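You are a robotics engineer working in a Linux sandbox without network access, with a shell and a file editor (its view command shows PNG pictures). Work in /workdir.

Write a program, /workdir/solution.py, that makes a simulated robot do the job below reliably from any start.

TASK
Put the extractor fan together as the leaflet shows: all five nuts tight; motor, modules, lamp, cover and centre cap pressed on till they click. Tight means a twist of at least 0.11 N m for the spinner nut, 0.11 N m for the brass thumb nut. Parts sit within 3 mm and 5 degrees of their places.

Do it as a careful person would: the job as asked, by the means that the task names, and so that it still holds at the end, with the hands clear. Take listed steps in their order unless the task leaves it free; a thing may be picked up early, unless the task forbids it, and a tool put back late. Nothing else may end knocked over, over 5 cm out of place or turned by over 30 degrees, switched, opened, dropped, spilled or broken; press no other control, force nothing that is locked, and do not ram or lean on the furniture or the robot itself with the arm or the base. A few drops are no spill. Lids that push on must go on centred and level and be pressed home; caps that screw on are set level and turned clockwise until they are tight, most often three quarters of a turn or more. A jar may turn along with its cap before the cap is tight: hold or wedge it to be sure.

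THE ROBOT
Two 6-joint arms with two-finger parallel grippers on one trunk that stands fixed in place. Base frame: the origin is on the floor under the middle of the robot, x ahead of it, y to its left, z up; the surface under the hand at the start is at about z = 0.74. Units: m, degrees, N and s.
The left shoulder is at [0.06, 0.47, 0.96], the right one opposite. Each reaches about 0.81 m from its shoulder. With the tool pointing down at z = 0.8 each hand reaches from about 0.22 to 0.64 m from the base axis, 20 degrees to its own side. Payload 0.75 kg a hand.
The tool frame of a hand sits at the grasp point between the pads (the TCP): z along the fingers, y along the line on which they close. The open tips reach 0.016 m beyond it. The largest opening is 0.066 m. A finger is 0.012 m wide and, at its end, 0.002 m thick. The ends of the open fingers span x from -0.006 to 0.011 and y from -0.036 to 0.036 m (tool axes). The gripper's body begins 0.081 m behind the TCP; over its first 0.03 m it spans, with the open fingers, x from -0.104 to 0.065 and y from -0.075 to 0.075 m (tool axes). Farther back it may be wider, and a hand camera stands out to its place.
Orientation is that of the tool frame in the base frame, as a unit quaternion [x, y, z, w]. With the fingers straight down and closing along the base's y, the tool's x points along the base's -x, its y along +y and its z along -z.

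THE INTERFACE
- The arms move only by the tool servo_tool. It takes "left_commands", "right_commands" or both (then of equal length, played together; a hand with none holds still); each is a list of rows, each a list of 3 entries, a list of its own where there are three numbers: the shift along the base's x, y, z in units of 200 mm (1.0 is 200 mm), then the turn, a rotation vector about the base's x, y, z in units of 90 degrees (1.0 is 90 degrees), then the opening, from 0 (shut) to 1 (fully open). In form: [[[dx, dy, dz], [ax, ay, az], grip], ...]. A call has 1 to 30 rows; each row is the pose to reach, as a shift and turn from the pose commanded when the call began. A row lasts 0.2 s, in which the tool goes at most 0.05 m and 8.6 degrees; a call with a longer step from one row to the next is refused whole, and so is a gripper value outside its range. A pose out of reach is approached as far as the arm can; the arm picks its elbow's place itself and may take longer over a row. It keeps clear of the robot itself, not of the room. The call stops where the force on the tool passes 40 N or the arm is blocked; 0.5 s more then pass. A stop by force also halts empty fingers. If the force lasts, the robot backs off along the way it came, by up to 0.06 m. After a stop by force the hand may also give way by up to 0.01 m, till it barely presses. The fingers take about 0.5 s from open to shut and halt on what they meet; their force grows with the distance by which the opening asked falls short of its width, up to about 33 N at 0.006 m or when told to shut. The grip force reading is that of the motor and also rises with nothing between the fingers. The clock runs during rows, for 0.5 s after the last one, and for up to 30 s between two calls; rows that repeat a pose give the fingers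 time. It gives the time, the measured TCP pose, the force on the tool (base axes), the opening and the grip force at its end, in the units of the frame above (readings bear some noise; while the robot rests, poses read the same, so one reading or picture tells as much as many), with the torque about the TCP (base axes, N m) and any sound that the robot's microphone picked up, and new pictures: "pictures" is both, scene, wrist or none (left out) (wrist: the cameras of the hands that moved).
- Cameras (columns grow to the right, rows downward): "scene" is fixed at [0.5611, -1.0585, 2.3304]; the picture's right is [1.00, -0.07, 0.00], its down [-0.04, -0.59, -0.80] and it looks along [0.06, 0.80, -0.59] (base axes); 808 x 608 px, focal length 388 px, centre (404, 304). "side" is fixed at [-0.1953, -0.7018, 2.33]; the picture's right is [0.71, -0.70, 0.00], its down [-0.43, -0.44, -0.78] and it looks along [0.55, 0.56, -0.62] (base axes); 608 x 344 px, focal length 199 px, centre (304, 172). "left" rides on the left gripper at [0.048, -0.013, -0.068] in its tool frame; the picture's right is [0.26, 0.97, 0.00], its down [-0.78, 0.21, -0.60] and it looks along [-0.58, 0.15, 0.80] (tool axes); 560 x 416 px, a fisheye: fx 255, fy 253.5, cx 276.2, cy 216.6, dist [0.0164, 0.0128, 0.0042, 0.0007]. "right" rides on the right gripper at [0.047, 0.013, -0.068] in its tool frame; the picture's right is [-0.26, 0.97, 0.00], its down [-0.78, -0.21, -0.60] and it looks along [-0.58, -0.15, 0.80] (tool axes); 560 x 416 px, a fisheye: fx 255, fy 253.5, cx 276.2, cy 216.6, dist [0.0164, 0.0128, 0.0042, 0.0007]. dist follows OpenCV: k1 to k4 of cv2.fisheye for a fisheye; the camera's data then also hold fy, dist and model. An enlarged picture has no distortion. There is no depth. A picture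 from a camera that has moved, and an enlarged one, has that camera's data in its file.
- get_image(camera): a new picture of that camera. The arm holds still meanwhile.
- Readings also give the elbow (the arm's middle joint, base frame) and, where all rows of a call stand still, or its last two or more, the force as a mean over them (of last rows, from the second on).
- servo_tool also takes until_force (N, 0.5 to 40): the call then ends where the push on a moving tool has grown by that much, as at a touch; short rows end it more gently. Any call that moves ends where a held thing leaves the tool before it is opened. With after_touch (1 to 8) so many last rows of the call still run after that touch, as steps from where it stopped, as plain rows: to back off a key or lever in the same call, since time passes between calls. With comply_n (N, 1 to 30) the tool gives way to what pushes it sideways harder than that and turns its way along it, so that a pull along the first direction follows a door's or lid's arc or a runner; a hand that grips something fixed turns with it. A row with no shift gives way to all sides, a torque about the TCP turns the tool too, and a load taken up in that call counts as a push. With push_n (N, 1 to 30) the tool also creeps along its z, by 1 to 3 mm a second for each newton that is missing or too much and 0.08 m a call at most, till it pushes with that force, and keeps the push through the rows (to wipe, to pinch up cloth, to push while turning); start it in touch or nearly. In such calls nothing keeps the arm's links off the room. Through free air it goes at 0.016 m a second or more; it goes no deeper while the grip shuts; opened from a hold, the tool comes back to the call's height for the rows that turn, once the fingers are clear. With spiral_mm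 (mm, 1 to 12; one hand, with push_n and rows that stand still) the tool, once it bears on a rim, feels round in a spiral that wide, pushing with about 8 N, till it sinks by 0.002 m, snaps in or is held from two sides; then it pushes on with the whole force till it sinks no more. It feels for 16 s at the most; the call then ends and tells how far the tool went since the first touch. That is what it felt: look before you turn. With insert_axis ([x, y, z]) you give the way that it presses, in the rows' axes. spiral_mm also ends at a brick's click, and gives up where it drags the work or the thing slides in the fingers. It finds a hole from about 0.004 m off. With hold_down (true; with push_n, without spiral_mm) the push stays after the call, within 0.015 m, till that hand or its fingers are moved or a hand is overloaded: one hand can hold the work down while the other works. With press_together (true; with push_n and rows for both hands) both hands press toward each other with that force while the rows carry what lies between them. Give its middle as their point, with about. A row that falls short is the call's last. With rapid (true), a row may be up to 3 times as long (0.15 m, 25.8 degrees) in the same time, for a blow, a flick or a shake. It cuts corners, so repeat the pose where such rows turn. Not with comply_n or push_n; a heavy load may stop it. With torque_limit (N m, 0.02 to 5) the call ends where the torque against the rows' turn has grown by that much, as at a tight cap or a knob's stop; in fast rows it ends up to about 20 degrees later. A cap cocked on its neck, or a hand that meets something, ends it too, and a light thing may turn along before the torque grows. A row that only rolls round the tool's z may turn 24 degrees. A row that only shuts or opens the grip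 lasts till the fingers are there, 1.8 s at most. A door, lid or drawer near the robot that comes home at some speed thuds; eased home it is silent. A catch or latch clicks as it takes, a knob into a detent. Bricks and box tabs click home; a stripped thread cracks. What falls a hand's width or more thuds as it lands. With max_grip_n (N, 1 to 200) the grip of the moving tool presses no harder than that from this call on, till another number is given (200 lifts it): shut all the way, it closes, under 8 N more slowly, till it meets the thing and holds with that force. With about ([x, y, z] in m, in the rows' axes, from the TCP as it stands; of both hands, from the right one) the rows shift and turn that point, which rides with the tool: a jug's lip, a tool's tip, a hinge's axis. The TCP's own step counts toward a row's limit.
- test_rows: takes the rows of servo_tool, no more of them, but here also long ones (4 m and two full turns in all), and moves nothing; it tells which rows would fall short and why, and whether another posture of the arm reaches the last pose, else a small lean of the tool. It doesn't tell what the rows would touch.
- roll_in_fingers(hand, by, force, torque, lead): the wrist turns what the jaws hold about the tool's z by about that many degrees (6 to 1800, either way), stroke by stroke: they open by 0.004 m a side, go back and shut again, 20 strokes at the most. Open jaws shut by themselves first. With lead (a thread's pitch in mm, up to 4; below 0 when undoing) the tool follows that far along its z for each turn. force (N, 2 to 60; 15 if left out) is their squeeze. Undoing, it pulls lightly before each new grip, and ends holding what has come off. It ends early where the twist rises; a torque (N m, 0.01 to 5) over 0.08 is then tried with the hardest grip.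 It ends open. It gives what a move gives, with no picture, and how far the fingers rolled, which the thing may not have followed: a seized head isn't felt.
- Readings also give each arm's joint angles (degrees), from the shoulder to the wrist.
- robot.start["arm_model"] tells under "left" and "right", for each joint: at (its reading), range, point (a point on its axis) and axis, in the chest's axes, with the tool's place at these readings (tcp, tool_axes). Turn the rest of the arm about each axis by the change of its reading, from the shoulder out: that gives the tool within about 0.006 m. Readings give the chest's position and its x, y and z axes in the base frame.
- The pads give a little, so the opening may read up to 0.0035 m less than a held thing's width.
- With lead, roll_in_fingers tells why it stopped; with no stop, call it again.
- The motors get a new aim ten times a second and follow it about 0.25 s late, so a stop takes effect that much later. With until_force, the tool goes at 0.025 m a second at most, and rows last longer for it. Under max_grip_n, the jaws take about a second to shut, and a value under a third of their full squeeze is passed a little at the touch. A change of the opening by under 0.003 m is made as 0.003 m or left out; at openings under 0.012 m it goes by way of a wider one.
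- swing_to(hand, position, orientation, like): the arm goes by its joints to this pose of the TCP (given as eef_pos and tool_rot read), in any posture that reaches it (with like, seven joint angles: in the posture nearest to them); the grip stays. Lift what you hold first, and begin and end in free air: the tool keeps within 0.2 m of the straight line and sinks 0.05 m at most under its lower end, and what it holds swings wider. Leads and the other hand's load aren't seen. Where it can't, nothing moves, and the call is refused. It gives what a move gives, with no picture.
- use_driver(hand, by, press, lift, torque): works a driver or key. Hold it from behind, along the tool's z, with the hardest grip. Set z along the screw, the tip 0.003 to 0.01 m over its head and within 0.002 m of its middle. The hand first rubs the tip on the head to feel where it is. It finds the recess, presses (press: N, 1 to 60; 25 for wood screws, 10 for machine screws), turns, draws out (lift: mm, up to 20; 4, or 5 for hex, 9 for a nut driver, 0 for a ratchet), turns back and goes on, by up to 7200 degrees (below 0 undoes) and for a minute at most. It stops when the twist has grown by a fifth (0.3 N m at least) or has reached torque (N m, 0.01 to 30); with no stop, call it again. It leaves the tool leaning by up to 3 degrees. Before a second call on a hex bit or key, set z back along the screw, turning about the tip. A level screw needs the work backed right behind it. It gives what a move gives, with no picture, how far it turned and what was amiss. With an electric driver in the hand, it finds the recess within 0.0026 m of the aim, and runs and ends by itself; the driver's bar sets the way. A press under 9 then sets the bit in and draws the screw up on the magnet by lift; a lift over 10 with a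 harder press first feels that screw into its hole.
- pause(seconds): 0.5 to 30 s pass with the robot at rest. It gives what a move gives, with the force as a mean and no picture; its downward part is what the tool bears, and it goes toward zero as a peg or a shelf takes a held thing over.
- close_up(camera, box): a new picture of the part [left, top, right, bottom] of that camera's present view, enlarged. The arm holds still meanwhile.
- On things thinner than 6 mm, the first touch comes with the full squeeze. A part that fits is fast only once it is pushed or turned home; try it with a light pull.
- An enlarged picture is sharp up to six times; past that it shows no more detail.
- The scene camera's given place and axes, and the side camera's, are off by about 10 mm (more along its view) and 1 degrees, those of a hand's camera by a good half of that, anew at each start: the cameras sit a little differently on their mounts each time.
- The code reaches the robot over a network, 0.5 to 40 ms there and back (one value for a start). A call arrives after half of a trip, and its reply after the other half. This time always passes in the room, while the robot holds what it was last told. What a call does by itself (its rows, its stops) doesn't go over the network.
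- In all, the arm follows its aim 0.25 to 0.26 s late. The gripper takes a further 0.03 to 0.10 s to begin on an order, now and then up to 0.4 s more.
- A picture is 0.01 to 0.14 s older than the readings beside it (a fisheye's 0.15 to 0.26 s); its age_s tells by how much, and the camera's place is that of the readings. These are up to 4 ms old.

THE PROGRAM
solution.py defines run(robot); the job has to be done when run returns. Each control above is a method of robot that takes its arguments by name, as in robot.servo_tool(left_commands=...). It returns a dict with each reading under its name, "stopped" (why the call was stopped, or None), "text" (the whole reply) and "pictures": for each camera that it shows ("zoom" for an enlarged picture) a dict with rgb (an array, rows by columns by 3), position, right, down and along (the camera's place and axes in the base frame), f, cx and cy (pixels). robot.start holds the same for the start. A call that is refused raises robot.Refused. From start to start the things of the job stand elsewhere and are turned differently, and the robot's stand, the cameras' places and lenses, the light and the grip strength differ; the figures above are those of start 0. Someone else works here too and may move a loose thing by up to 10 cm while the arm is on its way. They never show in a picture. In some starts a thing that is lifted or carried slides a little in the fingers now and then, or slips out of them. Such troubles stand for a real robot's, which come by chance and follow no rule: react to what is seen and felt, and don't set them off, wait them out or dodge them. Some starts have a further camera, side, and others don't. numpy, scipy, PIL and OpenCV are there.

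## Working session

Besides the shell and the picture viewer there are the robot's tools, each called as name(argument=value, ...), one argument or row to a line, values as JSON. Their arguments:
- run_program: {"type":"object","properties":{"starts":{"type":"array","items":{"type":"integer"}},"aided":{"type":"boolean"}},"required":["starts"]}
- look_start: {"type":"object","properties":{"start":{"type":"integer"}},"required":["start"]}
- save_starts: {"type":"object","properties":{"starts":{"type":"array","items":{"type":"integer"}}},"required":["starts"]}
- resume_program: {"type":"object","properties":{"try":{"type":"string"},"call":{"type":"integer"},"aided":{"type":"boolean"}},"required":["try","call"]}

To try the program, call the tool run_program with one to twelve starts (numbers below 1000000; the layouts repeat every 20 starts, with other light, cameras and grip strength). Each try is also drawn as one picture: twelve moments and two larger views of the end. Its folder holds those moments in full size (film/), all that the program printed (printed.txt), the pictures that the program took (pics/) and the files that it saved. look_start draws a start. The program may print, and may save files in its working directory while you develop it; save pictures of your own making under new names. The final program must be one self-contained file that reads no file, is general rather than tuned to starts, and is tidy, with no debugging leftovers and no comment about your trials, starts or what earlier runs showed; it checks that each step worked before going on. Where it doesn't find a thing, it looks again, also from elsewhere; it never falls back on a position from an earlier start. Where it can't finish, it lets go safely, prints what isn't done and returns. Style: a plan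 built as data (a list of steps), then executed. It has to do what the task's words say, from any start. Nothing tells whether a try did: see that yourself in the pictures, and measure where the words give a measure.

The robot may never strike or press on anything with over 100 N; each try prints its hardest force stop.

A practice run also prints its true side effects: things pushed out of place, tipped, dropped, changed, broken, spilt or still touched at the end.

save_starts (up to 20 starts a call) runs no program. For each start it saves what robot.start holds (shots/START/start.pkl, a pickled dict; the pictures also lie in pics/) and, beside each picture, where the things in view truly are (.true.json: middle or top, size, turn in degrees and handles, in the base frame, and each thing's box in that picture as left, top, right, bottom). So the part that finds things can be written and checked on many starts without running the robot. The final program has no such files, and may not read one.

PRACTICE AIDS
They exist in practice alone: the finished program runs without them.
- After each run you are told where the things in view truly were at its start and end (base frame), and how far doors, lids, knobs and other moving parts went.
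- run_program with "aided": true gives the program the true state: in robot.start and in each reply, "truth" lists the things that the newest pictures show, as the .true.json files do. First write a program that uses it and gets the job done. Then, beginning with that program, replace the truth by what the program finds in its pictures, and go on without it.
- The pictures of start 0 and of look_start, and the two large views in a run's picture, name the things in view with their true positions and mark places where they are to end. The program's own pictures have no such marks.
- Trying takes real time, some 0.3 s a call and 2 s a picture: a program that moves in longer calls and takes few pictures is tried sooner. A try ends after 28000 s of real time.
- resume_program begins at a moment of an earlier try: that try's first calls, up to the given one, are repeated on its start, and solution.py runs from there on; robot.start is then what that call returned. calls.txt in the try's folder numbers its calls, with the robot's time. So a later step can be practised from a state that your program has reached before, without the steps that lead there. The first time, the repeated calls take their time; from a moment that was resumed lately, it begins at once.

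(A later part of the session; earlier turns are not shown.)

run_program(
  starts=[74,76,78,60,61,62,64,68,69,71,75,79],
)

```text
start 74: the program ran to its end; ended at 1309 s after 873 calls; force stops 0; side effects: none; picture: runs/055_start74/film.png
truly, at the start (base frame, m): fan housing middle [0.476, -0.044, 0.779], turned 87.0 degrees; impeller middle [0.317, 0.353, 0.761], turned -48.0 degrees; fan grille middle [0.576, 0.358, 0.76], turned -6.0 degrees; fan motor middle [0.441, 0.246, 0.78], turned -104.0 degrees; spinner nut middle [0.589, 0.194, 0.758], turned 172.0 degrees; timer module middle [0.518, -0.49, 0.751], turned -63.0 degrees; humidity sensor middle [0.39, -0.212, 0.764], turned -174.0 degrees; pilot lamp middle [0.426, -0.166, 0.747], turned -179.0 degrees; terminal cover middle [0.587, -0.363, 0.766], turned 103.0 degrees; brass thumb nut middle [0.41, 0.183, 0.755], turned -161.0 degrees; brass thumb nut middle [0.339, 0.224, 0.755], turned -114.0 degrees; brass thumb nut middle [0.325, -0.432, 0.755], turned -173.0 degrees; brass thumb nut middle [0.507, -0.274, 0.755], turned 47.0 degrees; brass centre cap middle [0.441, -0.358, 0.756], turned -64.0 degrees; fan fittings board middle [0.428, -0.323, 0.744], turned -90.0 degrees; fan parts board middle [0.424, 0.273, 0.744], turned -79.0 degrees
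truly, at the end (base frame, m): fan housing middle [0.319, -0.011, 0.779], turned -83.0 degrees; impeller middle [0.315, 0.017, 0.789], turned -93.0 degrees; fan grille middle [0.315, 0.019, 0.816], turned -83.0 degrees; fan motor middle [0.315, 0.018, 0.778], turned -142.0 degrees; spinner nut middle [0.315, 0.018, 0.81], turned -62.0 degrees; timer module middle [0.37, -0.082, 0.765], turned 96.0 degrees; humidity sensor middle [0.32, -0.088, 0.765], turned -173.0 degrees; pilot lamp middle [0.271, -0.094, 0.762], turned -56.0 degrees; terminal cover middle [0.348, -0.084, 0.768], turned 97.0 degrees; brass thumb nut middle [0.25, 0.069, 0.815], turned -156.0 degrees; brass thumb nut middle [0.365, 0.083, 0.815], turned -153.0 degrees; brass thumb nut middle [0.265, -0.046, 0.815], turned 46.0 degrees; brass thumb nut middle [0.38, -0.032, 0.815], turned 57.0 degrees; brass centre cap middle [0.315, 0.019, 0.83], turned -28.0 degrees; fan fittings board middle [0.428, -0.323, 0.744], turned -90.0 degrees; fan parts board middle [0.424, 0.273, 0.744], turned -79.0 degrees
END 1309.3

start 76: the program ran to its end; ended at 1343 s after 911 calls; force stops 0; side effects: none; picture: runs/055_start76/film.png
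truly, at the start (base frame, m): fan housing middle [0.399, 0.012, 0.779], turned -5.0 degrees; impeller middle [0.325, 0.331, 0.761], turned 70.0 degrees; fan grille middle [0.53, 0.5, 0.761], turned 25.0 degrees; fan motor middle [0.467, 0.313, 0.78], turned 165.0 degrees; spinner nut middle [0.533, 0.272, 0.758], turned -61.0 degrees; timer module middle [0.49, -0.292, 0.764], turned 169.0 degrees; humidity sensor middle [0.479, -0.121, 0.751], turned -125.0 degrees; pilot lamp middle [0.535, -0.227, 0.761], turned -126.0 degrees; terminal cover middle [0.321, -0.412, 0.767], turned -129.0 degrees; brass thumb nut middle [0.442, 0.207, 0.746], turned 32.0 degrees; brass thumb nut middle [0.412, 0.434, 0.755], turned -27.0 degrees; brass thumb nut middle [0.415, -0.346, 0.755], turned -53.0 degrees; brass thumb nut middle [0.529, -0.34, 0.755], turned 29.0 degrees; brass centre cap middle [0.352, -0.31, 0.756], turned -89.0 degrees; fan fittings board middle [0.389, -0.282, 0.744], turned -89.0 degrees; fan parts board middle [0.383, 0.397, 0.744], turned -88.0 degrees
truly, at the end (base frame, m): fan housing middle [0.315, -0.012, 0.779], turned -83.0 degrees; impeller middle [0.312, 0.018, 0.789], turned 37.0 degrees; fan grille middle [0.311, 0.017, 0.816], turned -83.0 degrees; fan motor middle [0.311, 0.018, 0.778], turned 128.0 degrees; spinner nut middle [0.311, 0.018, 0.81], turned -98.0 degrees; timer module middle [0.366, -0.082, 0.765], turned -82.0 degrees; humidity sensor middle [0.317, -0.089, 0.765], turned -83.0 degrees; pilot lamp middle [0.267, -0.095, 0.762], turned -98.0 degrees; terminal cover middle [0.345, -0.085, 0.768], turned 98.0 degrees; brass thumb nut middle [0.361, 0.083, 0.815], turned -25.0 degrees; brass thumb nut middle [0.246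, 0.068, 0.815], turned -21.0 degrees; brass thumb nut middle [0.261, -0.047, 0.815], turned 155.0 degrees; brass thumb nut middle [0.376, -0.032, 0.815], turned 162.0 degrees; brass centre cap middle [0.311, 0.017, 0.83], turned -52.0 degrees; fan parts board middle [0.383, 0.397, 0.744], turned -88.0 degrees; fan fittings board middle [0.389, -0.282, 0.744], turned -89.0 degrees
END 1343.2

start 78: the program ran to its end; ended at 2294 s after 1408 calls; force stops 0; side effects: none; picture: runs/055_start78/film.png
truly, at the start (base frame, m): fan housing middle [0.427, 0.021, 0.779], turned 159.0 degrees; impeller middle [0.419, 0.207, 0.758], turned -80.0 degrees; fan grille middle [0.506, 0.419, 0.761], turned 77.0 degrees; fan motor middle [0.561, 0.21, 0.776], turned -170.0 degrees; spinner nut middle [0.299, 0.491, 0.758], turned 51.0 degrees; timer module middle [0.387, -0.185, 0.764], turned 158.0 degrees; humidity sensor middle [0.353, -0.309, 0.764], turned -125.0 degrees; pilot lamp middle [0.467, -0.418, 0.761], turned 102.0 degrees; terminal cover middle [0.504, -0.294, 0.767], turned -56.0 degrees; brass thumb nut middle [0.329, 0.259, 0.755], turned 20.0 degrees; brass thumb nut middle [0.365, 0.431, 0.755], turned -136.0 degrees; brass thumb nut middle [0.593, -0.188, 0.75], turned -98.0 degrees; brass thumb nut middle [0.401, -0.281, 0.755], turned 23.0 degrees; brass centre cap middle [0.353, -0.41, 0.756], turned -129.0 degrees; fan fittings board middle [0.425, -0.29, 0.744], turned -91.0 degrees; fan parts board middle [0.424, 0.36, 0.744], turned -90.0 degrees
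truly, at the end (base frame, m): fan housing middle [0.361, -0.04, 0.779], turned 175.0 degrees; impeller middle [0.389, -0.042, 0.789], turned 159.0 degrees; fan grille middle [0.39, -0.043, 0.816], turned -95.0 degrees; fan motor middle [0.391, -0.042, 0.778], turned 112.0 degrees; spinner nut middle [0.391, -0.042, 0.81], turned -49.0 degrees; timer module middle [0.281, -0.075, 0.765], turned 174.0 degrees; humidity sensor middle [0.286, -0.025, 0.765], turned 175.0 degrees; pilot lamp middle [0.29, 0.025, 0.762], turned 83.0 degrees; terminal cover middle [0.283, -0.053, 0.768], turned 175.0 degrees; brass thumb nut middle [0.338, 0.02, 0.815], turned 123.0 degrees; brass thumb nut middle [0.453, 0.01, 0.815], turned -97.0 degrees; brass thumb nut middle [0.328, -0.095, 0.815], turned 140.0 degrees; brass thumb nut middle [0.443, -0.105, 0.815], turned 125.0 degrees; brass centre cap middle [0.39, -0.043, 0.83], turned -80.0 degrees; fan parts board middle [0.424, 0.36, 0.744], turned -90.0 degrees; fan fittings board middle [0.425, -0.29, 0.744], turned -91.0 degrees
motor: no hand can take the motor; trying again
motor: the left hand cannot put the motor on as it holds it; trying again
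terminal cover: the terminal cover is not in its place; trying again
thumb nut: the left hand stopped: stopped in row 5 (left hand): the held thing left the tool; the commanded pose is now the measured one; trying again
thumb nut: the right hand stopped: stopped in row 17 (right hand): the held thing left the tool; the commanded pose is now the measured one; trying again
END 2293.6

start 60: the program ran to its end; ended at 1383 s after 954 calls; force stops 0; side effects: none; picture: runs/055_start60/film.png
truly, at the start (base frame, m): fan housing middle [0.442, -0.027, 0.779], turned -2.0 degrees; impeller middle [0.349, 0.444, 0.761], turned 164.0 degrees; fan grille middle [0.486, 0.338, 0.761], turned 177.0 degrees; fan motor middle [0.321, 0.216, 0.78], turned -125.0 degrees; spinner nut middle [0.534, 0.189, 0.758], turned 126.0 degrees; timer module middle [0.4, -0.192, 0.764], turned 178.0 degrees; humidity sensor middle [0.322, -0.421, 0.764], turned -19.0 degrees; pilot lamp middle [0.528, -0.367, 0.761], turned 161.0 degrees; terminal cover middle [0.381, -0.351, 0.767], turned -99.0 degrees; brass thumb nut middle [0.354, 0.291, 0.755], turned 48.0 degrees; brass thumb nut middle [0.468, 0.169, 0.75], turned 173.0 degrees; brass thumb nut middle [0.531, -0.23, 0.755], turned 30.0 degrees; brass thumb nut middle [0.577, -0.34, 0.755], turned -90.0 degrees; brass centre cap middle [0.303, -0.175, 0.752], turned 33.0 degrees; fan fittings board middle [0.433, -0.327, 0.744], turned -93.0 degrees; fan parts board middle [0.435, 0.319, 0.744], turned -93.0 degrees
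truly, at the end (base frame, m): fan housing middle [0.32, -0.004, 0.779], turned -98.0 degrees; impeller middle [0.324, 0.027, 0.789], turned 104.0 degrees; fan grille middle [0.324, 0.025, 0.816], turned 172.0 degrees; fan motor middle [0.324, 0.026, 0.778], turned -151.0 degrees; spinner nut middle [0.324, 0.026, 0.81], turned 150.0 degrees; timer module middle [0.351, -0.085, 0.765], turned -98.0 degrees; pilot lamp middle [0.252, -0.071, 0.762], turned -147.0 degrees; terminal cover middle [0.329, -0.082, 0.768], turned -98.0 degrees; brass thumb nut middle [0.275, 0.091, 0.815], turned -8.0 degrees; brass thumb nut middle [0.39, 0.075, 0.815], turned -147.0 degrees; brass thumb nut middle [0.373, -0.04, 0.815], turned -79.0 degrees; brass centre cap middle [0.324, 0.025, 0.83], turned 15.0 degrees; fan fittings board middle [0.433, -0.327, 0.744], turned -93.0 degrees; fan parts board middle [0.435, 0.319, 0.744], turned -93.0 degrees
END 1383.1

start 61: the program ran to its end; ended at 1211 s after 811 calls; force stops 0; side effects: none; picture: runs/055_start61/film.png
truly, at the start (base frame, m): fan housing middle [0.419, -0.113, 0.779], turned 32.0 degrees; impeller middle [0.465, 0.184, 0.761], turned 58.0 degrees; fan grille middle [0.547, 0.34, 0.761], turned -3.0 degrees; fan motor middle [0.291, 0.211, 0.78], turned -81.0 degrees; spinner nut middle [0.39, 0.379, 0.758], turned 103.0 degrees; timer module middle [0.367, -0.504, 0.764], turned -173.0 degrees; humidity sensor middle [0.47, -0.445, 0.764], turned 123.0 degrees; pilot lamp middle [0.477, -0.359, 0.761], turned -156.0 degrees; terminal cover middle [0.543, -0.404, 0.767], turned 20.0 degrees; brass thumb nut middle [0.557, 0.126, 0.75], turned -66.0 degrees; brass thumb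 nut middle [0.311, 0.147, 0.755], turned -117.0 degrees; brass thumb nut middle [0.465, -0.52, 0.755], turned -113.0 degrees; brass thumb nut middle [0.293, -0.474, 0.755], turned 146.0 degrees; brass centre cap middle [0.372, -0.314, 0.756], turned -166.0 degrees; fan fittings board middle [0.422, -0.414, 0.744], turned -86.0 degrees; fan parts board middle [0.398, 0.258, 0.744], turned -90.0 degrees
truly, at the end (base frame, m): fan housing middle [0.297, -0.031, 0.779], turned -87.0 degrees; impeller middle [0.296, 0.0, 0.789], turned 31.0 degrees; fan grille middle [0.295, -0.002, 0.816], turned -87.0 degrees; fan motor middle [0.295, -0.001, 0.778], turned -109.0 degrees; spinner nut middle [0.295, -0.001, 0.81], turned 77.0 degrees; timer module middle [0.343, -0.104, 0.765], turned -87.0 degrees; humidity sensor middle [0.293, -0.107, 0.765], turned -177.0 degrees; pilot lamp middle [0.243, -0.11, 0.762], turned -92.0 degrees; terminal cover middle [0.321, -0.105, 0.768], turned -87.0 degrees; brass thumb nut middle [0.234, 0.054, 0.815], turned 41.0 degrees; brass thumb nut middle [0.35, 0.061, 0.815], turned 22.0 degrees; brass thumb nut middle [0.241, -0.062, 0.815], turned 146.0 degrees; brass thumb nut middle [0.356, -0.055, 0.815], turned -151.0 degrees; brass centre cap middle [0.295, -0.002, 0.83], turned -133.0 degrees; fan fittings board middle [0.422, -0.414, 0.744], turned -86.0 degrees; fan parts board middle [0.398, 0.259, 0.744], turned -91.0 degrees
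END 1210.6

start 62: the program ran to its end; ended at 1580 s after 1001 calls; force stops 0; side effects: none; picture: runs/055_start62/film.png
truly, at the start (base frame, m): fan housing middle [0.386, 0.138, 0.779], turned -7.0 degrees; impeller middle [0.347, 0.528, 0.761], turned 7.0 degrees; fan grille middle [0.507, 0.549, 0.761], turned 92.0 degrees; fan motor middle [0.302, 0.284, 0.78], turned -159.0 degrees; spinner nut middle [0.455, 0.283, 0.758], turned -30.0 degrees; timer module middle [0.316, -0.394, 0.751], turned 92.0 degrees; humidity sensor middle [0.411, -0.209, 0.764], turned 92.0 degrees; pilot lamp middle [0.36, -0.162, 0.761], turned 49.0 degrees; terminal cover middle [0.307, -0.277, 0.767], turned -86.0 degrees; brass thumb nut middle [0.31, 0.388, 0.755], turned 74.0 degrees; brass thumb nut middle [0.515, 0.272, 0.751], turned -128.0 degrees; brass thumb nut middle [0.308, -0.335, 0.755], turned -170.0 degrees; brass thumb nut middle [0.529, -0.337, 0.755], turned -102.0 degrees; brass centre cap middle [0.553, -0.094, 0.752], turned 151.0 degrees; fan parts board middle [0.413, 0.414, 0.744], turned -89.0 degrees; fan leaflet middle [0.698, 0.182, 0.873], turned -90.0 degrees
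truly, at the end (base frame, m): fan housing middle [0.325, -0.015, 0.779], turned 177.0 degrees; impeller middle [0.356, -0.018, 0.789], turned -63.0 degrees; fan grille middle [0.355, -0.018, 0.816], turned -3.0 degrees; fan motor middle [0.355, -0.017, 0.778], turned 168.0 degrees; spinner nut middle [0.355, -0.017, 0.81], turned 107.0 degrees; timer module middle [0.247, -0.053, 0.765], turned 177.0 degrees; humidity sensor middle [0.25, -0.003, 0.765], turned 87.0 degrees; pilot lamp middle [0.252, 0.047, 0.762], turned 30.0 degrees; terminal cover middle [0.248, -0.031, 0.768], turned 177.0 degrees; brass thumb nut middle [0.3, 0.044, 0.815], turned 58.0 degrees; brass thumb nut middle [0.416, 0.038, 0.815], turned 39.0 degrees; brass thumb nut middle [0.294, -0.072, 0.815], turned -63.0 degrees; brass thumb nut middle [0.41, -0.078, 0.815], turned 29.0 degrees; brass centre cap middle [0.355, -0.018, 0.83], turned -114.0 degrees; fan parts board middle [0.413, 0.414, 0.744], turned -89.0 degrees; fan fittings board middle [0.41, -0.235, 0.744], turned -93.0 degrees
thumb nut: the thumb nut was not found; trying again
END 1580.1

start 64: the program ran to its end; ended at 1574 s after 1061 calls; force stops 0; side effects: none; picture: runs/055_start64/film.png
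truly, at the start (base frame, m): fan housing middle [0.441, 0.122, 0.779], turned -15.0 degrees; impeller middle [0.363, 0.561, 0.761], turned 69.0 degrees; fan grille middle [0.575, 0.505, 0.76], turned 179.0 degrees; fan motor middle [0.466, 0.332, 0.78], turned -166.0 degrees; spinner nut middle [0.276, 0.319, 0.753], turned -1.0 degrees; timer module middle [0.346, -0.305, 0.762], turned -137.0 degrees; humidity sensor middle [0.286, -0.291, 0.764], turned -178.0 degrees; pilot lamp middle [0.566, -0.101, 0.761], turned 33.0 degrees; terminal cover middle [0.509, -0.307, 0.764], turned 69.0 degrees; brass thumb nut middle [0.352, 0.442, 0.755], turned -75.0 degrees; brass thumb nut middle [0.389, 0.361, 0.755], turned 131.0 degrees; brass thumb nut middle [0.329, -0.172, 0.755], turned -175.0 degrees; brass thumb nut middle [0.59, -0.179, 0.746], turned -167.0 degrees; brass centre cap middle [0.474, -0.17, 0.756], turned 35.0 degrees; fan fittings board middle [0.419, -0.159, 0.744], turned -87.0 degrees; fan parts board middle [0.413, 0.464, 0.744], turned -90.0 degrees
truly, at the end (base frame, m): fan housing middle [0.346, 0.22, 0.779], turned -14.0 degrees; impeller middle [0.318, 0.227, 0.789], turned -4.0 degrees; fan grille middle [0.317, 0.227, 0.816], turned 166.0 degrees; fan motor middle [0.317, 0.228, 0.778], turned 164.0 degrees; spinner nut middle [0.317, 0.228, 0.81], turned -127.0 degrees; pilot lamp middle [0.406, 0.146, 0.762], turned 17.0 degrees; terminal cover middle [0.424, 0.222, 0.768], turned 166.0 degrees; brass thumb nut middle [0.387, 0.27, 0.815], turned -117.0 degrees; brass thumb nut middle [0.247, 0.185, 0.815], turned -117.0 degrees; brass thumb nut middle [0.274, 0.298, 0.815], turned -152.0 degrees; brass thumb nut middle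 [0.359, 0.157, 0.815], turned 6.0 degrees; brass centre cap middle [0.317, 0.227, 0.83], turned 105.0 degrees; fan parts board middle [0.413, 0.464, 0.744], turned -90.0 degrees; fan fittings board middle [0.419, -0.159, 0.744], turned -87.0 degrees
END 1574.3

start 68: the program ran to its end; ended at 1324 s after 865 calls; force stops 1, the hardest at 40 N; side effects: none; picture: runs/055_start68/film.png
truly, at the start (base frame, m): fan housing middle [0.464, 0.065, 0.779], turned 26.0 degrees; impeller middle [0.324, 0.452, 0.761], turned 88.0 degrees; fan grille middle [0.483, 0.551, 0.761], turned -151.0 degrees; fan motor middle [0.327, 0.362, 0.78], turned 173.0 degrees; spinner nut middle [0.585, 0.311, 0.753], turned -10.0 degrees; timer module middle [0.382, -0.219, 0.764], turned 28.0 degrees; humidity sensor middle [0.36, -0.278, 0.764], turned 117.0 degrees; pilot lamp middle [0.269, -0.169, 0.761], turned 98.0 degrees; terminal cover middle [0.396, -0.368, 0.765], turned 118.0 degrees; brass thumb nut middle [0.441, 0.361, 0.755], turned -50.0 degrees; brass thumb nut middle [0.545, 0.305, 0.755], turned -159.0 degrees; brass thumb nut middle [0.517, -0.278, 0.755], turned 7.0 degrees; brass thumb nut middle [0.553, -0.122, 0.755], turned -140.0 degrees; brass centre cap middle [0.591, -0.229, 0.747], turned -58.0 degrees; fan fittings board middle [0.411, -0.216, 0.744], turned -89.0 degrees; fan parts board middle [0.421, 0.409, 0.744], turned -88.0 degrees
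truly, at the end (base frame, m): fan housing middle [0.336, 0.13, 0.779], turned -106.0 degrees; impeller middle [0.345, 0.16, 0.789], turned 55.0 degrees; fan grille middle [0.345, 0.158, 0.816], turned 164.0 degrees; fan motor middle [0.345, 0.159, 0.778], turned 160.0 degrees; spinner nut middle [0.345, 0.159, 0.81], turned 132.0 degrees; timer module middle [0.356, 0.045, 0.765], turned 74.0 degrees; humidity sensor middle [0.308, 0.059, 0.765], turned -107.0 degrees; pilot lamp middle [0.26, 0.073, 0.762], turned 54.0 degrees; terminal cover middle [0.335, 0.051, 0.768], turned 74.0 degrees; brass thumb nut middle [0.273, 0.119, 0.815], turned -104.0 degrees; brass thumb nut middle [0.305, 0.231, 0.815], turned 169.0 degrees; brass thumb nut middle [0.384, 0.087, 0.815], turned 87.0 degrees; brass thumb nut middle [0.417, 0.198, 0.815], turned -30.0 degrees; brass centre cap middle [0.345, 0.158, 0.83], turned 25.0 degrees; fan parts board middle [0.421, 0.41, 0.744], turned -88.0 degrees; fan fittings board middle [0.411, -0.216, 0.744], turned -89.0 degrees
END 1324.0

start 69: the program ran to its end; ended at 1252 s after 860 calls; force stops 0; side effects: none; picture: runs/055_start69/film.png
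truly, at the start (base frame, m): fan housing middle [0.505, 0.037, 0.779], turned -95.0 degrees; impeller middle [0.427, 0.428, 0.761], turned 6.0 degrees; fan grille middle [0.618, 0.362, 0.761], turned -32.0 degrees; fan motor middle [0.429, 0.208, 0.776], turned -109.0 degrees; spinner nut middle [0.542, 0.205, 0.749], turned -95.0 degrees; timer module middle [0.318, -0.391, 0.764], turned 139.0 degrees; humidity sensor middle [0.519, -0.315, 0.764], turned -170.0 degrees; pilot lamp middle [0.375, -0.343, 0.761], turned -171.0 degrees; terminal cover middle [0.586, -0.286, 0.767], turned 1.0 degrees; brass thumb nut middle [0.492, 0.233, 0.755], turned -9.0 degrees; brass thumb nut middle [0.426, 0.335, 0.755], turned 89.0 degrees; brass thumb nut middle [0.361, -0.216, 0.755], turned -9.0 degrees; brass thumb nut middle [0.361, -0.41, 0.75], turned -8.0 degrees; brass centre cap middle [0.431, -0.144, 0.756], turned 4.0 degrees; fan fittings board middle [0.458, -0.274, 0.744], turned -95.0 degrees; fan parts board middle [0.471, 0.362, 0.744], turned -92.0 degrees
truly, at the end (base frame, m): fan housing middle [0.357, -0.024, 0.779], turned -88.0 degrees; impeller middle [0.356, 0.005, 0.789], turned -57.0 degrees; fan grille middle [0.355, 0.006, 0.816], turned -88.0 degrees; fan motor middle [0.356, 0.006, 0.778], turned -120.0 degrees; spinner nut middle [0.356, 0.006, 0.81], turned 11.0 degrees; humidity sensor middle [0.352, -0.1, 0.765], turned -177.0 degrees; pilot lamp middle [0.302, -0.102, 0.762], turned -154.0 degrees; terminal cover middle [0.38, -0.099, 0.768], turned 93.0 degrees; brass thumb nut middle [0.295, 0.062, 0.815], turned -60.0 degrees; brass thumb nut middle [0.411, 0.067, 0.815], turned 29.0 degrees; brass thumb nut middle [0.3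, -0.054, 0.815], turned 161.0 degrees; brass thumb nut middle [0.416, -0.049, 0.815], turned -109.0 degrees; brass centre cap middle [0.355, 0.006, 0.83], turned 23.0 degrees; fan parts board middle [0.471, 0.362, 0.744], turned -92.0 degrees; fan fittings board middle [0.458, -0.278, 0.744], turned -94.0 degrees
END 1251.5

start 71: the program ran to its end; ended at 1311 s after 875 calls; force stops 0; side effects: none; picture: runs/055_start71/film.png
truly, at the start (base frame, m): fan housing middle [0.491, -0.025, 0.779], turned 91.0 degrees; impeller middle [0.342, 0.305, 0.761], turned -10.0 degrees; fan grille middle [0.535, 0.415, 0.761], turned 29.0 degrees; fan motor middle [0.317, 0.161, 0.776], turned -76.0 degrees; spinner nut middle [0.469, 0.18, 0.758], turned 112.0 degrees; timer module middle [0.507, -0.46, 0.764], turned 176.0 degrees; humidity sensor middle [0.614, -0.355, 0.751], turned 154.0 degrees; terminal cover middle [0.312, -0.449, 0.765], turned 160.0 degrees; brass thumb nut middle [0.38, 0.22, 0.755], turned 118.0 degrees; brass thumb nut middle [0.381, 0.463, 0.75], turned 169.0 degrees; brass thumb nut middle [0.444, -0.234, 0.755], turned 30.0 degrees; brass thumb nut middle [0.341, -0.273, 0.755], turned -25.0 degrees; brass centre cap middle [0.383, -0.335, 0.756], turned -23.0 degrees; fan fittings board middle [0.431, -0.32, 0.744], turned -100.0 degrees; fan parts board middle [0.402, 0.313, 0.744], turned -90.0 degrees; fan leaflet middle [0.753, -0.016, 0.873], turned -93.0 degrees
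truly, at the end (base frame, m): fan housing middle [0.318, -0.011, 0.779], turned -93.0 degrees; impeller middle [0.32, 0.017, 0.789], turned -49.0 degrees; fan grille middle [0.32, 0.018, 0.816], turned -3.0 degrees; fan motor middle [0.319, 0.019, 0.778], turned -80.0 degrees; spinner nut middle [0.319, 0.019, 0.81], turned -136.0 degrees; pilot lamp middle [0.257, -0.084, 0.762], turned 93.0 degrees; terminal cover middle [0.334, -0.088, 0.768], turned -93.0 degrees; brass thumb nut middle [0.264, 0.08, 0.815], turned 100.0 degrees; brass thumb nut middle [0.38, 0.074, 0.815], turned -138.0 degrees; brass thumb nut middle [0.375, -0.042, 0.815], turned 29.0 degrees; brass thumb nut middle [0.259, -0.036, 0.815], turned -163.0 degrees; brass centre cap middle [0.32, 0.018, 0.83], turned 18.0 degrees; fan parts board middle [0.402, 0.313, 0.744], turned -90.0 degrees; fan fittings board middle [0.431, -0.32, 0.744], turned -100.0 degrees
END 1311.4

start 75: the program ran to its end; ended at 1549 s after 983 calls; force stops 0; side effects: none; picture: runs/055_start75/film.png
truly, at the start (base frame, m): fan housing middle [0.425, -0.103, 0.779], turned 97.0 degrees; impeller middle [0.348, 0.237, 0.761], turned -85.0 degrees; fan grille middle [0.496, 0.309, 0.761], turned 132.0 degrees; fan motor middle [0.338, 0.134, 0.78], turned -88.0 degrees; spinner nut middle [0.486, 0.062, 0.758], turned -66.0 degrees; timer module middle [0.29, -0.471, 0.764], turned 78.0 degrees; humidity sensor middle [0.481, -0.357, 0.764], turned -21.0 degrees; pilot lamp middle [0.27, -0.509, 0.761], turned 4.0 degrees; terminal cover middle [0.375, -0.537, 0.767], turned 168.0 degrees; brass thumb nut middle [0.313, 0.325, 0.75], turned 179.0 degrees; brass thumb nut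 middle [0.56, 0.195, 0.755], turned -82.0 degrees; brass thumb nut middle [0.53, -0.289, 0.755], turned -28.0 degrees; brass thumb nut middle [0.59, -0.292, 0.746], turned 169.0 degrees; brass centre cap middle [0.446, -0.435, 0.756], turned -28.0 degrees; fan parts board middle [0.433, 0.191, 0.744], turned -85.0 degrees; fan fittings board middle [0.421, -0.418, 0.744], turned -93.0 degrees
truly, at the end (base frame, m): fan housing middle [0.308, -0.078, 0.779], turned -95.0 degrees; impeller middle [0.31, -0.048, 0.789], turned 164.0 degrees; fan grille middle [0.311, -0.049, 0.816], turned 85.0 degrees; fan motor middle [0.311, -0.048, 0.778], turned 171.0 degrees; spinner nut middle [0.311, -0.048, 0.81], turned -103.0 degrees; timer module middle [0.343, -0.158, 0.765], turned -95.0 degrees; humidity sensor middle [0.293, -0.153, 0.765], turned -96.0 degrees; pilot lamp middle [0.243, -0.148, 0.762], turned 131.0 degrees; terminal cover middle [0.321, -0.156, 0.768], turned -96.0 degrees; brass thumb nut middle [0.374, 0.004, 0.815], turned 161.0 degrees; brass thumb nut middle [0.259, 0.015, 0.815], turned 50.0 degrees; brass thumb nut middle [0.248, -0.101, 0.815], turned 114.0 degrees; brass thumb nut middle [0.363, -0.111, 0.815], turned 163.0 degrees; brass centre cap middle [0.311, -0.049, 0.83], turned 27.0 degrees; fan fittings board middle [0.421, -0.418, 0.744], turned -93.0 degrees; fan parts board middle [0.433, 0.193, 0.744], turned -85.0 degrees
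lamp: the lamp is not in its place; trying again
END 1549.0

start 79: the program ran to its end; ended at 1184 s after 806 calls; force stops 0; side effects: none; picture: runs/055_start79/film.png
truly, at the start (base frame, m): fan housing middle [0.418, 0.013, 0.779], turned -166.0 degrees; impeller middle [0.345, 0.45, 0.761], turned 112.0 degrees; fan grille middle [0.532, 0.427, 0.761], turned -10.0 degrees; fan motor middle [0.553, 0.157, 0.775], turned 91.0 degrees; spinner nut middle [0.327, 0.27, 0.758], turned -17.0 degrees; timer module middle [0.441, -0.235, 0.764], turned -161.0 degrees; humidity sensor middle [0.475, -0.353, 0.764], turned 145.0 degrees; pilot lamp middle [0.303, -0.458, 0.761], turned -105.0 degrees; terminal cover middle [0.539, -0.44, 0.767], turned 176.0 degrees; brass thumb nut middle [0.302, 0.359, 0.755], turned -77.0 degrees; brass thumb nut middle [0.534, 0.246, 0.755], turned 81.0 degrees; brass thumb nut middle [0.3, -0.343, 0.755], turned 158.0 degrees; brass thumb nut middle [0.566, -0.248, 0.755], turned -16.0 degrees; brass centre cap middle [0.355, -0.334, 0.756], turned 88.0 degrees; fan parts board middle [0.424, 0.33, 0.744], turned -97.0 degrees; fan fittings board middle [0.427, -0.357, 0.744], turned -96.0 degrees
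truly, at the end (base frame, m): fan housing middle [0.328, -0.017, 0.779], turned -84.0 degrees; impeller middle [0.326, 0.014, 0.789], turned 61.0 degrees; fan grille middle [0.325, 0.012, 0.816], turned -84.0 degrees; fan motor middle [0.325, 0.013, 0.778], turned -27.0 degrees; spinner nut middle [0.325, 0.013, 0.81], turned -133.0 degrees; timer module middle [0.377, -0.088, 0.765], turned -85.0 degrees; humidity sensor middle [0.328, -0.093, 0.765], turned -174.0 degrees; pilot lamp middle [0.278, -0.098, 0.762], turned -23.0 degrees; terminal cover middle [0.355, -0.091, 0.768], turned -84.0 degrees; brass thumb nut middle [0.262, 0.065, 0.815], turned -63.0 degrees; brass thumb nut middle [0.377, 0.076, 0.815], turned 37.0 degrees; brass thumb nut middle [0.389, -0.039, 0.815], turned -55.0 degrees; brass thumb nut middle [0.273, -0.05, 0.815], turned 71.0 degrees; brass centre cap middle [0.325, 0.012, 0.83], turned 123.0 degrees; fan fittings board middle [0.427, -0.357, 0.744], turned -96.0 degrees; fan parts board middle [0.424, 0.33, 0.744], turned -97.0 degrees
END 1184.0
```

```bash
cd /workdir; ls runs/055_start60/film | tail -4; grep -h "seated" runs/055_start60/log.txt | cut -c1-90; grep -n "40 N\|force" runs/055_start68/log.txt | cut -c1-220; grep -n -i "force" runs/055_start68/calls.txt | head -5 | cut -c1-200; awk '/== 7 /{p=1} /== 8 /{p=0} p' runs/055_start78/log.txt | cut -c1-170
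```

```text
08_854s.png
09_1054s.png
10_1231s.png
11_1383s.png
 149  248   seated 0.68 [-0.  -0.2 -0.5] L0 h-0
 243  385   seated 0.67 [-0.1 -0.   0.2] L1 h0
 376  557   seated 0.72 [-0.4 -0.5  0.9] L0 h0
 472  701   seated 0.77 [-1.2 -0.1  0.1] L1 h0
 700 1028   seated 0.67 [-1.  -0.1 -0.1] L0 h-0
 827 1200   seated 0.69 [-0.3 -0.2 -0.5] L0 h0
 919 1333   seated 0.70 [-0.2 -0.  -0.3] L0 h0
209: 386  601    > servo_tool  stopped in row 3 (right hand): the force on the tool passed its limit at 40 N (the readings are from after the stop); the commanded pose is now the measured one
210: 386  601    spiral ['the right tool went since the first touch: [0.0026, 0.0006, -0.0032]', 'stopped in row 3 (right hand): the force on the tool passed its limit at 40 N (the readings are from after the stop); the 
 106  209 == 7 press the motor in (real 373 s, cpu 44)
 106  209   hold NONE
 108  217   loose motor 0.40 (other way 0.34) [669.1  32.3 789. ] L94 h88 moved [ 7.9  2.5 29.4]
 108  217   hold NONE
 108  217   DOUBT motor [669.1  32.3 787.9] L90 h88
 108  217 ## motor: no hand can take the motor; trying again
 113  229   scores motor 0.00 thumb 0.00
 115  233   scores motor 0.00 thumb 0.00
 117  239   scores motor 0.00 thumb 0.00
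 119  242   scores motor 0.00 thumb 0.00
 121  247   scores motor 0.00 thumb 0.00
 123  251   scores motor 0.00 thumb 0.00
 125  256   scores motor 0.00 thumb 0.00
 127  261   scores motor 0.00 thumb 0.00
 129  266   scores motor 0.00 thumb 0.00
 131  270   scores motor 0.37 thumb 0.52
 133  274   scores motor 0.37 thumb 0.52
 135  278   scores motor 0.37 thumb 0.52
 137  282   scores motor 0.37 thumb 0.52
 139  287   scores motor 0.37 thumb 0.52
 141  294   scores motor 0.37 thumb 0.52
 141  294   part motor [ 491.  -278.3  803.3] L90 h-145
 141  294   part thumb nut [ 599.6 -180.   755.8] L0 h-0
 141  294   hold right pitch 10 lean 11 w 42.0  0.0s
 143  298   loose terminal cover 0.74 (other way 0.00) [ 530.2 -275.6  749.3] L0 h125 moved [-0.4  1.3  0.7]
 143  298   hold right pitch 10 lean 10 w 42.0  0.0s
 148  303    settle True [ 0.7 -0.2  0.1] F 4.7 n 4
 149  305   grab miss [ 0.2 -0.3  0.4] w 41.3
 152  313    descend [ 1.  -0.7 -8.2] F 16.7/13.0 n 1
 155  317   hold right pitch 52 lean 38 w 40.0 relay [ 450.4 -220.   747.8] L0 h-150 1.6s
 157  321   DOUBT motor [ 491.  -278.3  803.3] L90 h-145
 157  321   loose motor 0.00 (other way 0.00) [ 474.5 -278.4  747.8] L2 h-0 moved [ -7.7 -13.1 -39.5]
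 159  324   scores motor 0.00 lamp 0.73 humid 1.03 timer 1.02 thumb 0.00
 161  329   scores motor 0.00 lamp 0.73 humid 1.03 timer 1.02 thumb 0.70
 163  331   scores motor 0.00 lamp 0.73 humid 1.03 timer 1.02 thumb 0.70
 165  335   scores motor 0.00 lamp 0.73 humid 1.03 timer 1.02 thumb 0.70
 167  338   scores motor 0.00 lamp 0.73 humid 1.03 timer 1.02 thumb 0.70
 169  341   scores motor 0.00 lamp 0.73 humid 1.03 timer 1.02 thumb 0.70
 171  344   scores motor 0.00 lamp 0.73 humid 1.03 timer 1.02 thumb 0.70
 173  347   scores motor 0.00 lamp 0.73 humid 1.03 timer 1.02 thumb 0.70
 175  350   scores motor 0.00 lamp 0.73 humid 1.03 timer 1.02 thumb 0.70
 177  354   scores motor 0.00 lamp 0.73 humid 1.03 timer 1.02 thumb 0.70
 179  358   scores motor 0.00 lamp 0.73 humid 1.03 timer 1.02 thumb 0.70
 181  363   scores motor 0.00 lamp 0.73 humid 1.03 timer 1.02 thumb 0.70
 183  367   scores motor 0.00 lamp 0.73 humid 1.03 timer 1.02 thumb 0.70
 185  371   scores motor 0.00 lamp 0.73 humid 1.03 timer 1.02 thumb 0.70
 187  375   scores motor 0.00 lamp 0.73 humid 1.03 timer 1.02 thumb 0.70
 189  378   scores motor 0.00 lamp 0.73 humid 1.03 timer 1.02 thumb 0.70
 191  382   scores motor 0.28 lamp 0.73 humid 1.03 timer 1.02 thumb 0.70
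 193  386   scores motor 0.28 lamp 0.73 humid 1.03 timer 1.02 thumb 0.70
 195  390   scores motor 0.28 lamp 0.73 humid 1.03 timer 1.02 thumb 0.70
 197  394   scores motor 0.28 lamp 0.73 humid 1.03 timer 1.02 thumb 0.70
 199  399   scores motor 0.28 lamp 0.73 humid 1.03 timer 1.02 thumb 0.70
 201  402   scores motor 0.28 lamp 0.73 humid 1.03 timer 1.02 thumb 0.70
 201  402   part motor [ 393.6 -109.6  765.4] L90 h-179
 201  402   part lamp [ 500.2 -402.9  741.5] L0 h0
 201  402   part humidity sensor [ 378.8 -294.1  749.2] L0 h57
 201  402   part timer [ 410.4 -168.9  748.5] L0 h158
 201  402   part thumb nut [ 426.8 -264.9  748.1] L0 h0
 201  402   hold right pitch 90 lean 0 w 40.0 relay [ 462.4 -166.1  769. ] L90 h30 1.9s
 203  409   DOUBT motor [ 393.6 -109.6  765.4] L90 h-179
 203  409   loose motor 0.27 (other way 0.21) [396.8 -95.4 759.9] L89 h-175 moved [ 2.  14.1 -5.3]
 205  413   scores motor 0.00 timer 0.96 termi 0.72
 207  417   scores motor 0.00 timer 0.96 termi 0.72
 209  419   scores motor 0.00 timer 0.96 termi 0.72
 211  422   scores motor 0.21 timer 0.96 termi 0.72
 213  426   scores motor 0.21 timer 0.96 termi 0.72
 215  428   scores motor 0.21 timer 0.96 termi 0.72
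 217  430   scores motor 0.21 timer 0.96 termi 0.72
 219  434   scores motor 0.21 timer 0.96 termi 0.72
 221  438   scores motor 0.21 timer 0.96 termi 0.72
 223  442   scores motor 0.21 timer 0.96 termi 0.72
 225  446   scores motor 0.21 timer 0.96 termi 0.72
 227  450   scores motor 0.21 timer 0.96 termi 0.72
 229  454   scores motor 0.21 timer 0.96 termi 0.72
 231  458   scores motor 0.21 timer 0.96 termi 0.72
 233  463   scores motor 0.21 timer 0.96 termi 0.72
 235  466   scores motor 0.21 timer 0.96 termi 0.72
 237  469   scores motor 0.21 timer 0.96 termi 0.72
 239  473   scores motor 0.21 timer 0.96 termi 0.72
 241  476   scores motor 0.21 timer 0.96 termi 0.72
 243  479   scores motor 0.21 timer 0.96 termi 0.72
 245  483   scores motor 0.21 timer 0.96 termi 0.72
 247  486   scores motor 0.21 timer 0.96 termi 0.72
 247  486   part motor [ 403.4 -114.8  768.2] L90 h-176
 247  486   part timer [ 410.6 -169.1  747.6] L0 h159
 247  486   part terminal cover [ 348.7 -180.1  749. ] L0 h30
 247  486   hold right pitch 90 lean 0 w 40.0 relay [ 462.4 -166.1  769. ] L90 h30 1.8s
 249  492   DOUBT motor [ 403.4 -114.8  768.2] L90 h-176
 249  492   loose motor 0.27 (other way 0.20) [397.1 -96.6 761.5] L86 h-175 moved [-6.8 18.1 -5.6]
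 251  495   scores motor 0.00 timer 0.95 termi 0.80
 253  500   scores motor 0.00 timer 0.95 termi 0.80
 255  502   scores motor 0.00 timer 0.95 termi 0.80
 257  505   scores motor 0.00 timer 0.95 termi 0.80
 259  509   scores motor 0.00 timer 0.95 termi 0.80
 261  511   scores motor 0.00 timer 0.95 termi 0.80
 263  515   scores motor 0.16 timer 0.95 termi 0.80
 265  518   scores motor 0.16 timer 0.95 termi 0.80
 267  522   scores motor 0.16 timer 0.95 termi 0.80
 269  526   scores motor 0.37 timer 0.95 termi 0.80
 271  529   scores motor 0.37 timer 0.95 termi 0.80
 273  532   scores motor 0.37 timer 0.95 termi 0.80
 275  535   scores motor 0.37 timer 0.95 termi 0.80
 277  539   scores motor 0.37 timer 0.95 termi 0.80
 279  543   scores motor 0.37 timer 0.95 termi 0.80
 279  543   part motor [680.7 -27.7 760. ] L90 h-175
 279  543   part timer [ 410.7 -168.2  747.7] L0 h159
 279  543   part terminal cover [ 350.9 -177.7  748.6] L4 h29
 279  543   hold NONE
 281  552   DOUBT motor [680.7 -27.7 760. ] L90 h-175
 281  552   loose motor 0.28 (other way 0.22) [689.8 -16.6 760.9] L90 h-175 moved [ 9.  11.1  0.8]
 283  556   scores motor 0.00
 285  560   scores motor 0.40
 287  565   scores motor 0.40
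 289  568   scores motor 0.40
 291  572   scores motor 0.40
 293  576   scores motor 0.40
 295  579   scores motor 0.40
 297  583   scores motor 0.40
 299  587   scores motor 0.40
 301  591   scores motor 0.40
 303  594   scores motor 0.40
 305  598   scores motor 0.40
 307  602   scores motor 0.40
 307  602   part motor [670.5 -58.6 759.5] L90 h99
 307  602   hold NONE
 309  608   DOUBT motor [670.5 -58.6 759.5] L90 h99
 309  608   loose motor 0.28 (other way 0.22) [667.7 -38.1 784.8] L89 h-176 moved [-17.6   2.1  25.6]
 311  612   scores motor 0.00 thumb 0.42
 313  615   scores motor 0.00 thumb 0.42
 315  618   scores motor 0.00 thumb 0.42
 317  622   scores motor 0.00 thumb 0.42
 319  627   scores motor 0.00 thumb 0.44
 321  632   scores motor 0.00 thumb 0.44
 323  638   scores motor 0.00 thumb 0.44
 325  642   scores motor 0.00 thumb 0.44
 327  645   scores motor 0.00 thumb 0.44
 329  651   scores motor 0.00 thumb 0.44
 331  654   scores motor 0.00 thumb 0.44
 333  658   scores motor 0.00 thumb 0.44
 335  662   scores motor 0.00 thumb 0.44
 337  667   scores motor 0.21 thumb 0.44
 339  672   scores motor 0.21 thumb 0.44
 341  676   scores motor 0.21 thumb 0.44
 343  680   scores motor 0.21 thumb 0.44
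 345  685   scores motor 0.21 thumb 0.44
 347  690   scores motor 0.21 thumb 0.44
 350  697   scores motor 0.62 thumb 0.44
 350  697   part motor [572.2 243.7 747.6] L27 h3
 350  697   part thumb nut [ 622.2 -168.4  750. ] L90 h-95
 350  697   hold left pitch 10 lean 23 w 40.0  0.5s
 352  704   loose motor 0.46 (other way 0.10) [572.6 245.3 748.2] L28 h2 moved [0.4 1.6 0.6]
 352  704   hold left pitch 10 lean 23 w 40.0  0.1s
 355  708    settle False [ 1.1 -1.   1.6] F 3.6 n 2
 356  710   grab miss [ 0.9 -0.9  1.5] w 39.2
 361  718    descend [ 0.5 -0.5 -1.1] F 10.3/9.7 n 3
 363  720 ## motor: the left hand cannot put the motor on as it holds it; trying again
 365  722   hold left pitch 0 lean 0 w 40.0  0.1s
 367  725   loose motor 0.55 (other way 0.15) [370.2 160.4 739.8] L0 h-0 moved [ 0.2 -0.1  1. ]
 367  725   hold left pitch 0 lean 0 w 40.0  0.1s
 370  729    settle True [ 0.1 -0.7 -0.2] F 4.7 n 2
 371  731   grab miss [-0.2 -0.3 -0.2] w 38.8
 373  734   housing 0.59 [ 0.5 -0.4 -0.2] [-0. -0.  0.]
 373  734   held 0.59 [ 1.3 -0.1 31.2] L0.2 slid [ 0.  -0.1  0. ] [ 0.2 -0.1  0. ] w 38.8
 376  738    settle True [-0.3 -0.1 -1.3] F 1.4 n 2
 387  748    descend [-0.7  0.2  0.3] F 10.2/9.5 n 11
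 387  748   inserted [ 0.7 -0.1  1.4] L0 h-0
 390  751    > servo_tool snap 
 390  751   press True F 19.1 moved [-0.5  0.4 -1.3]
 393  754 ## done: press the motor in
```

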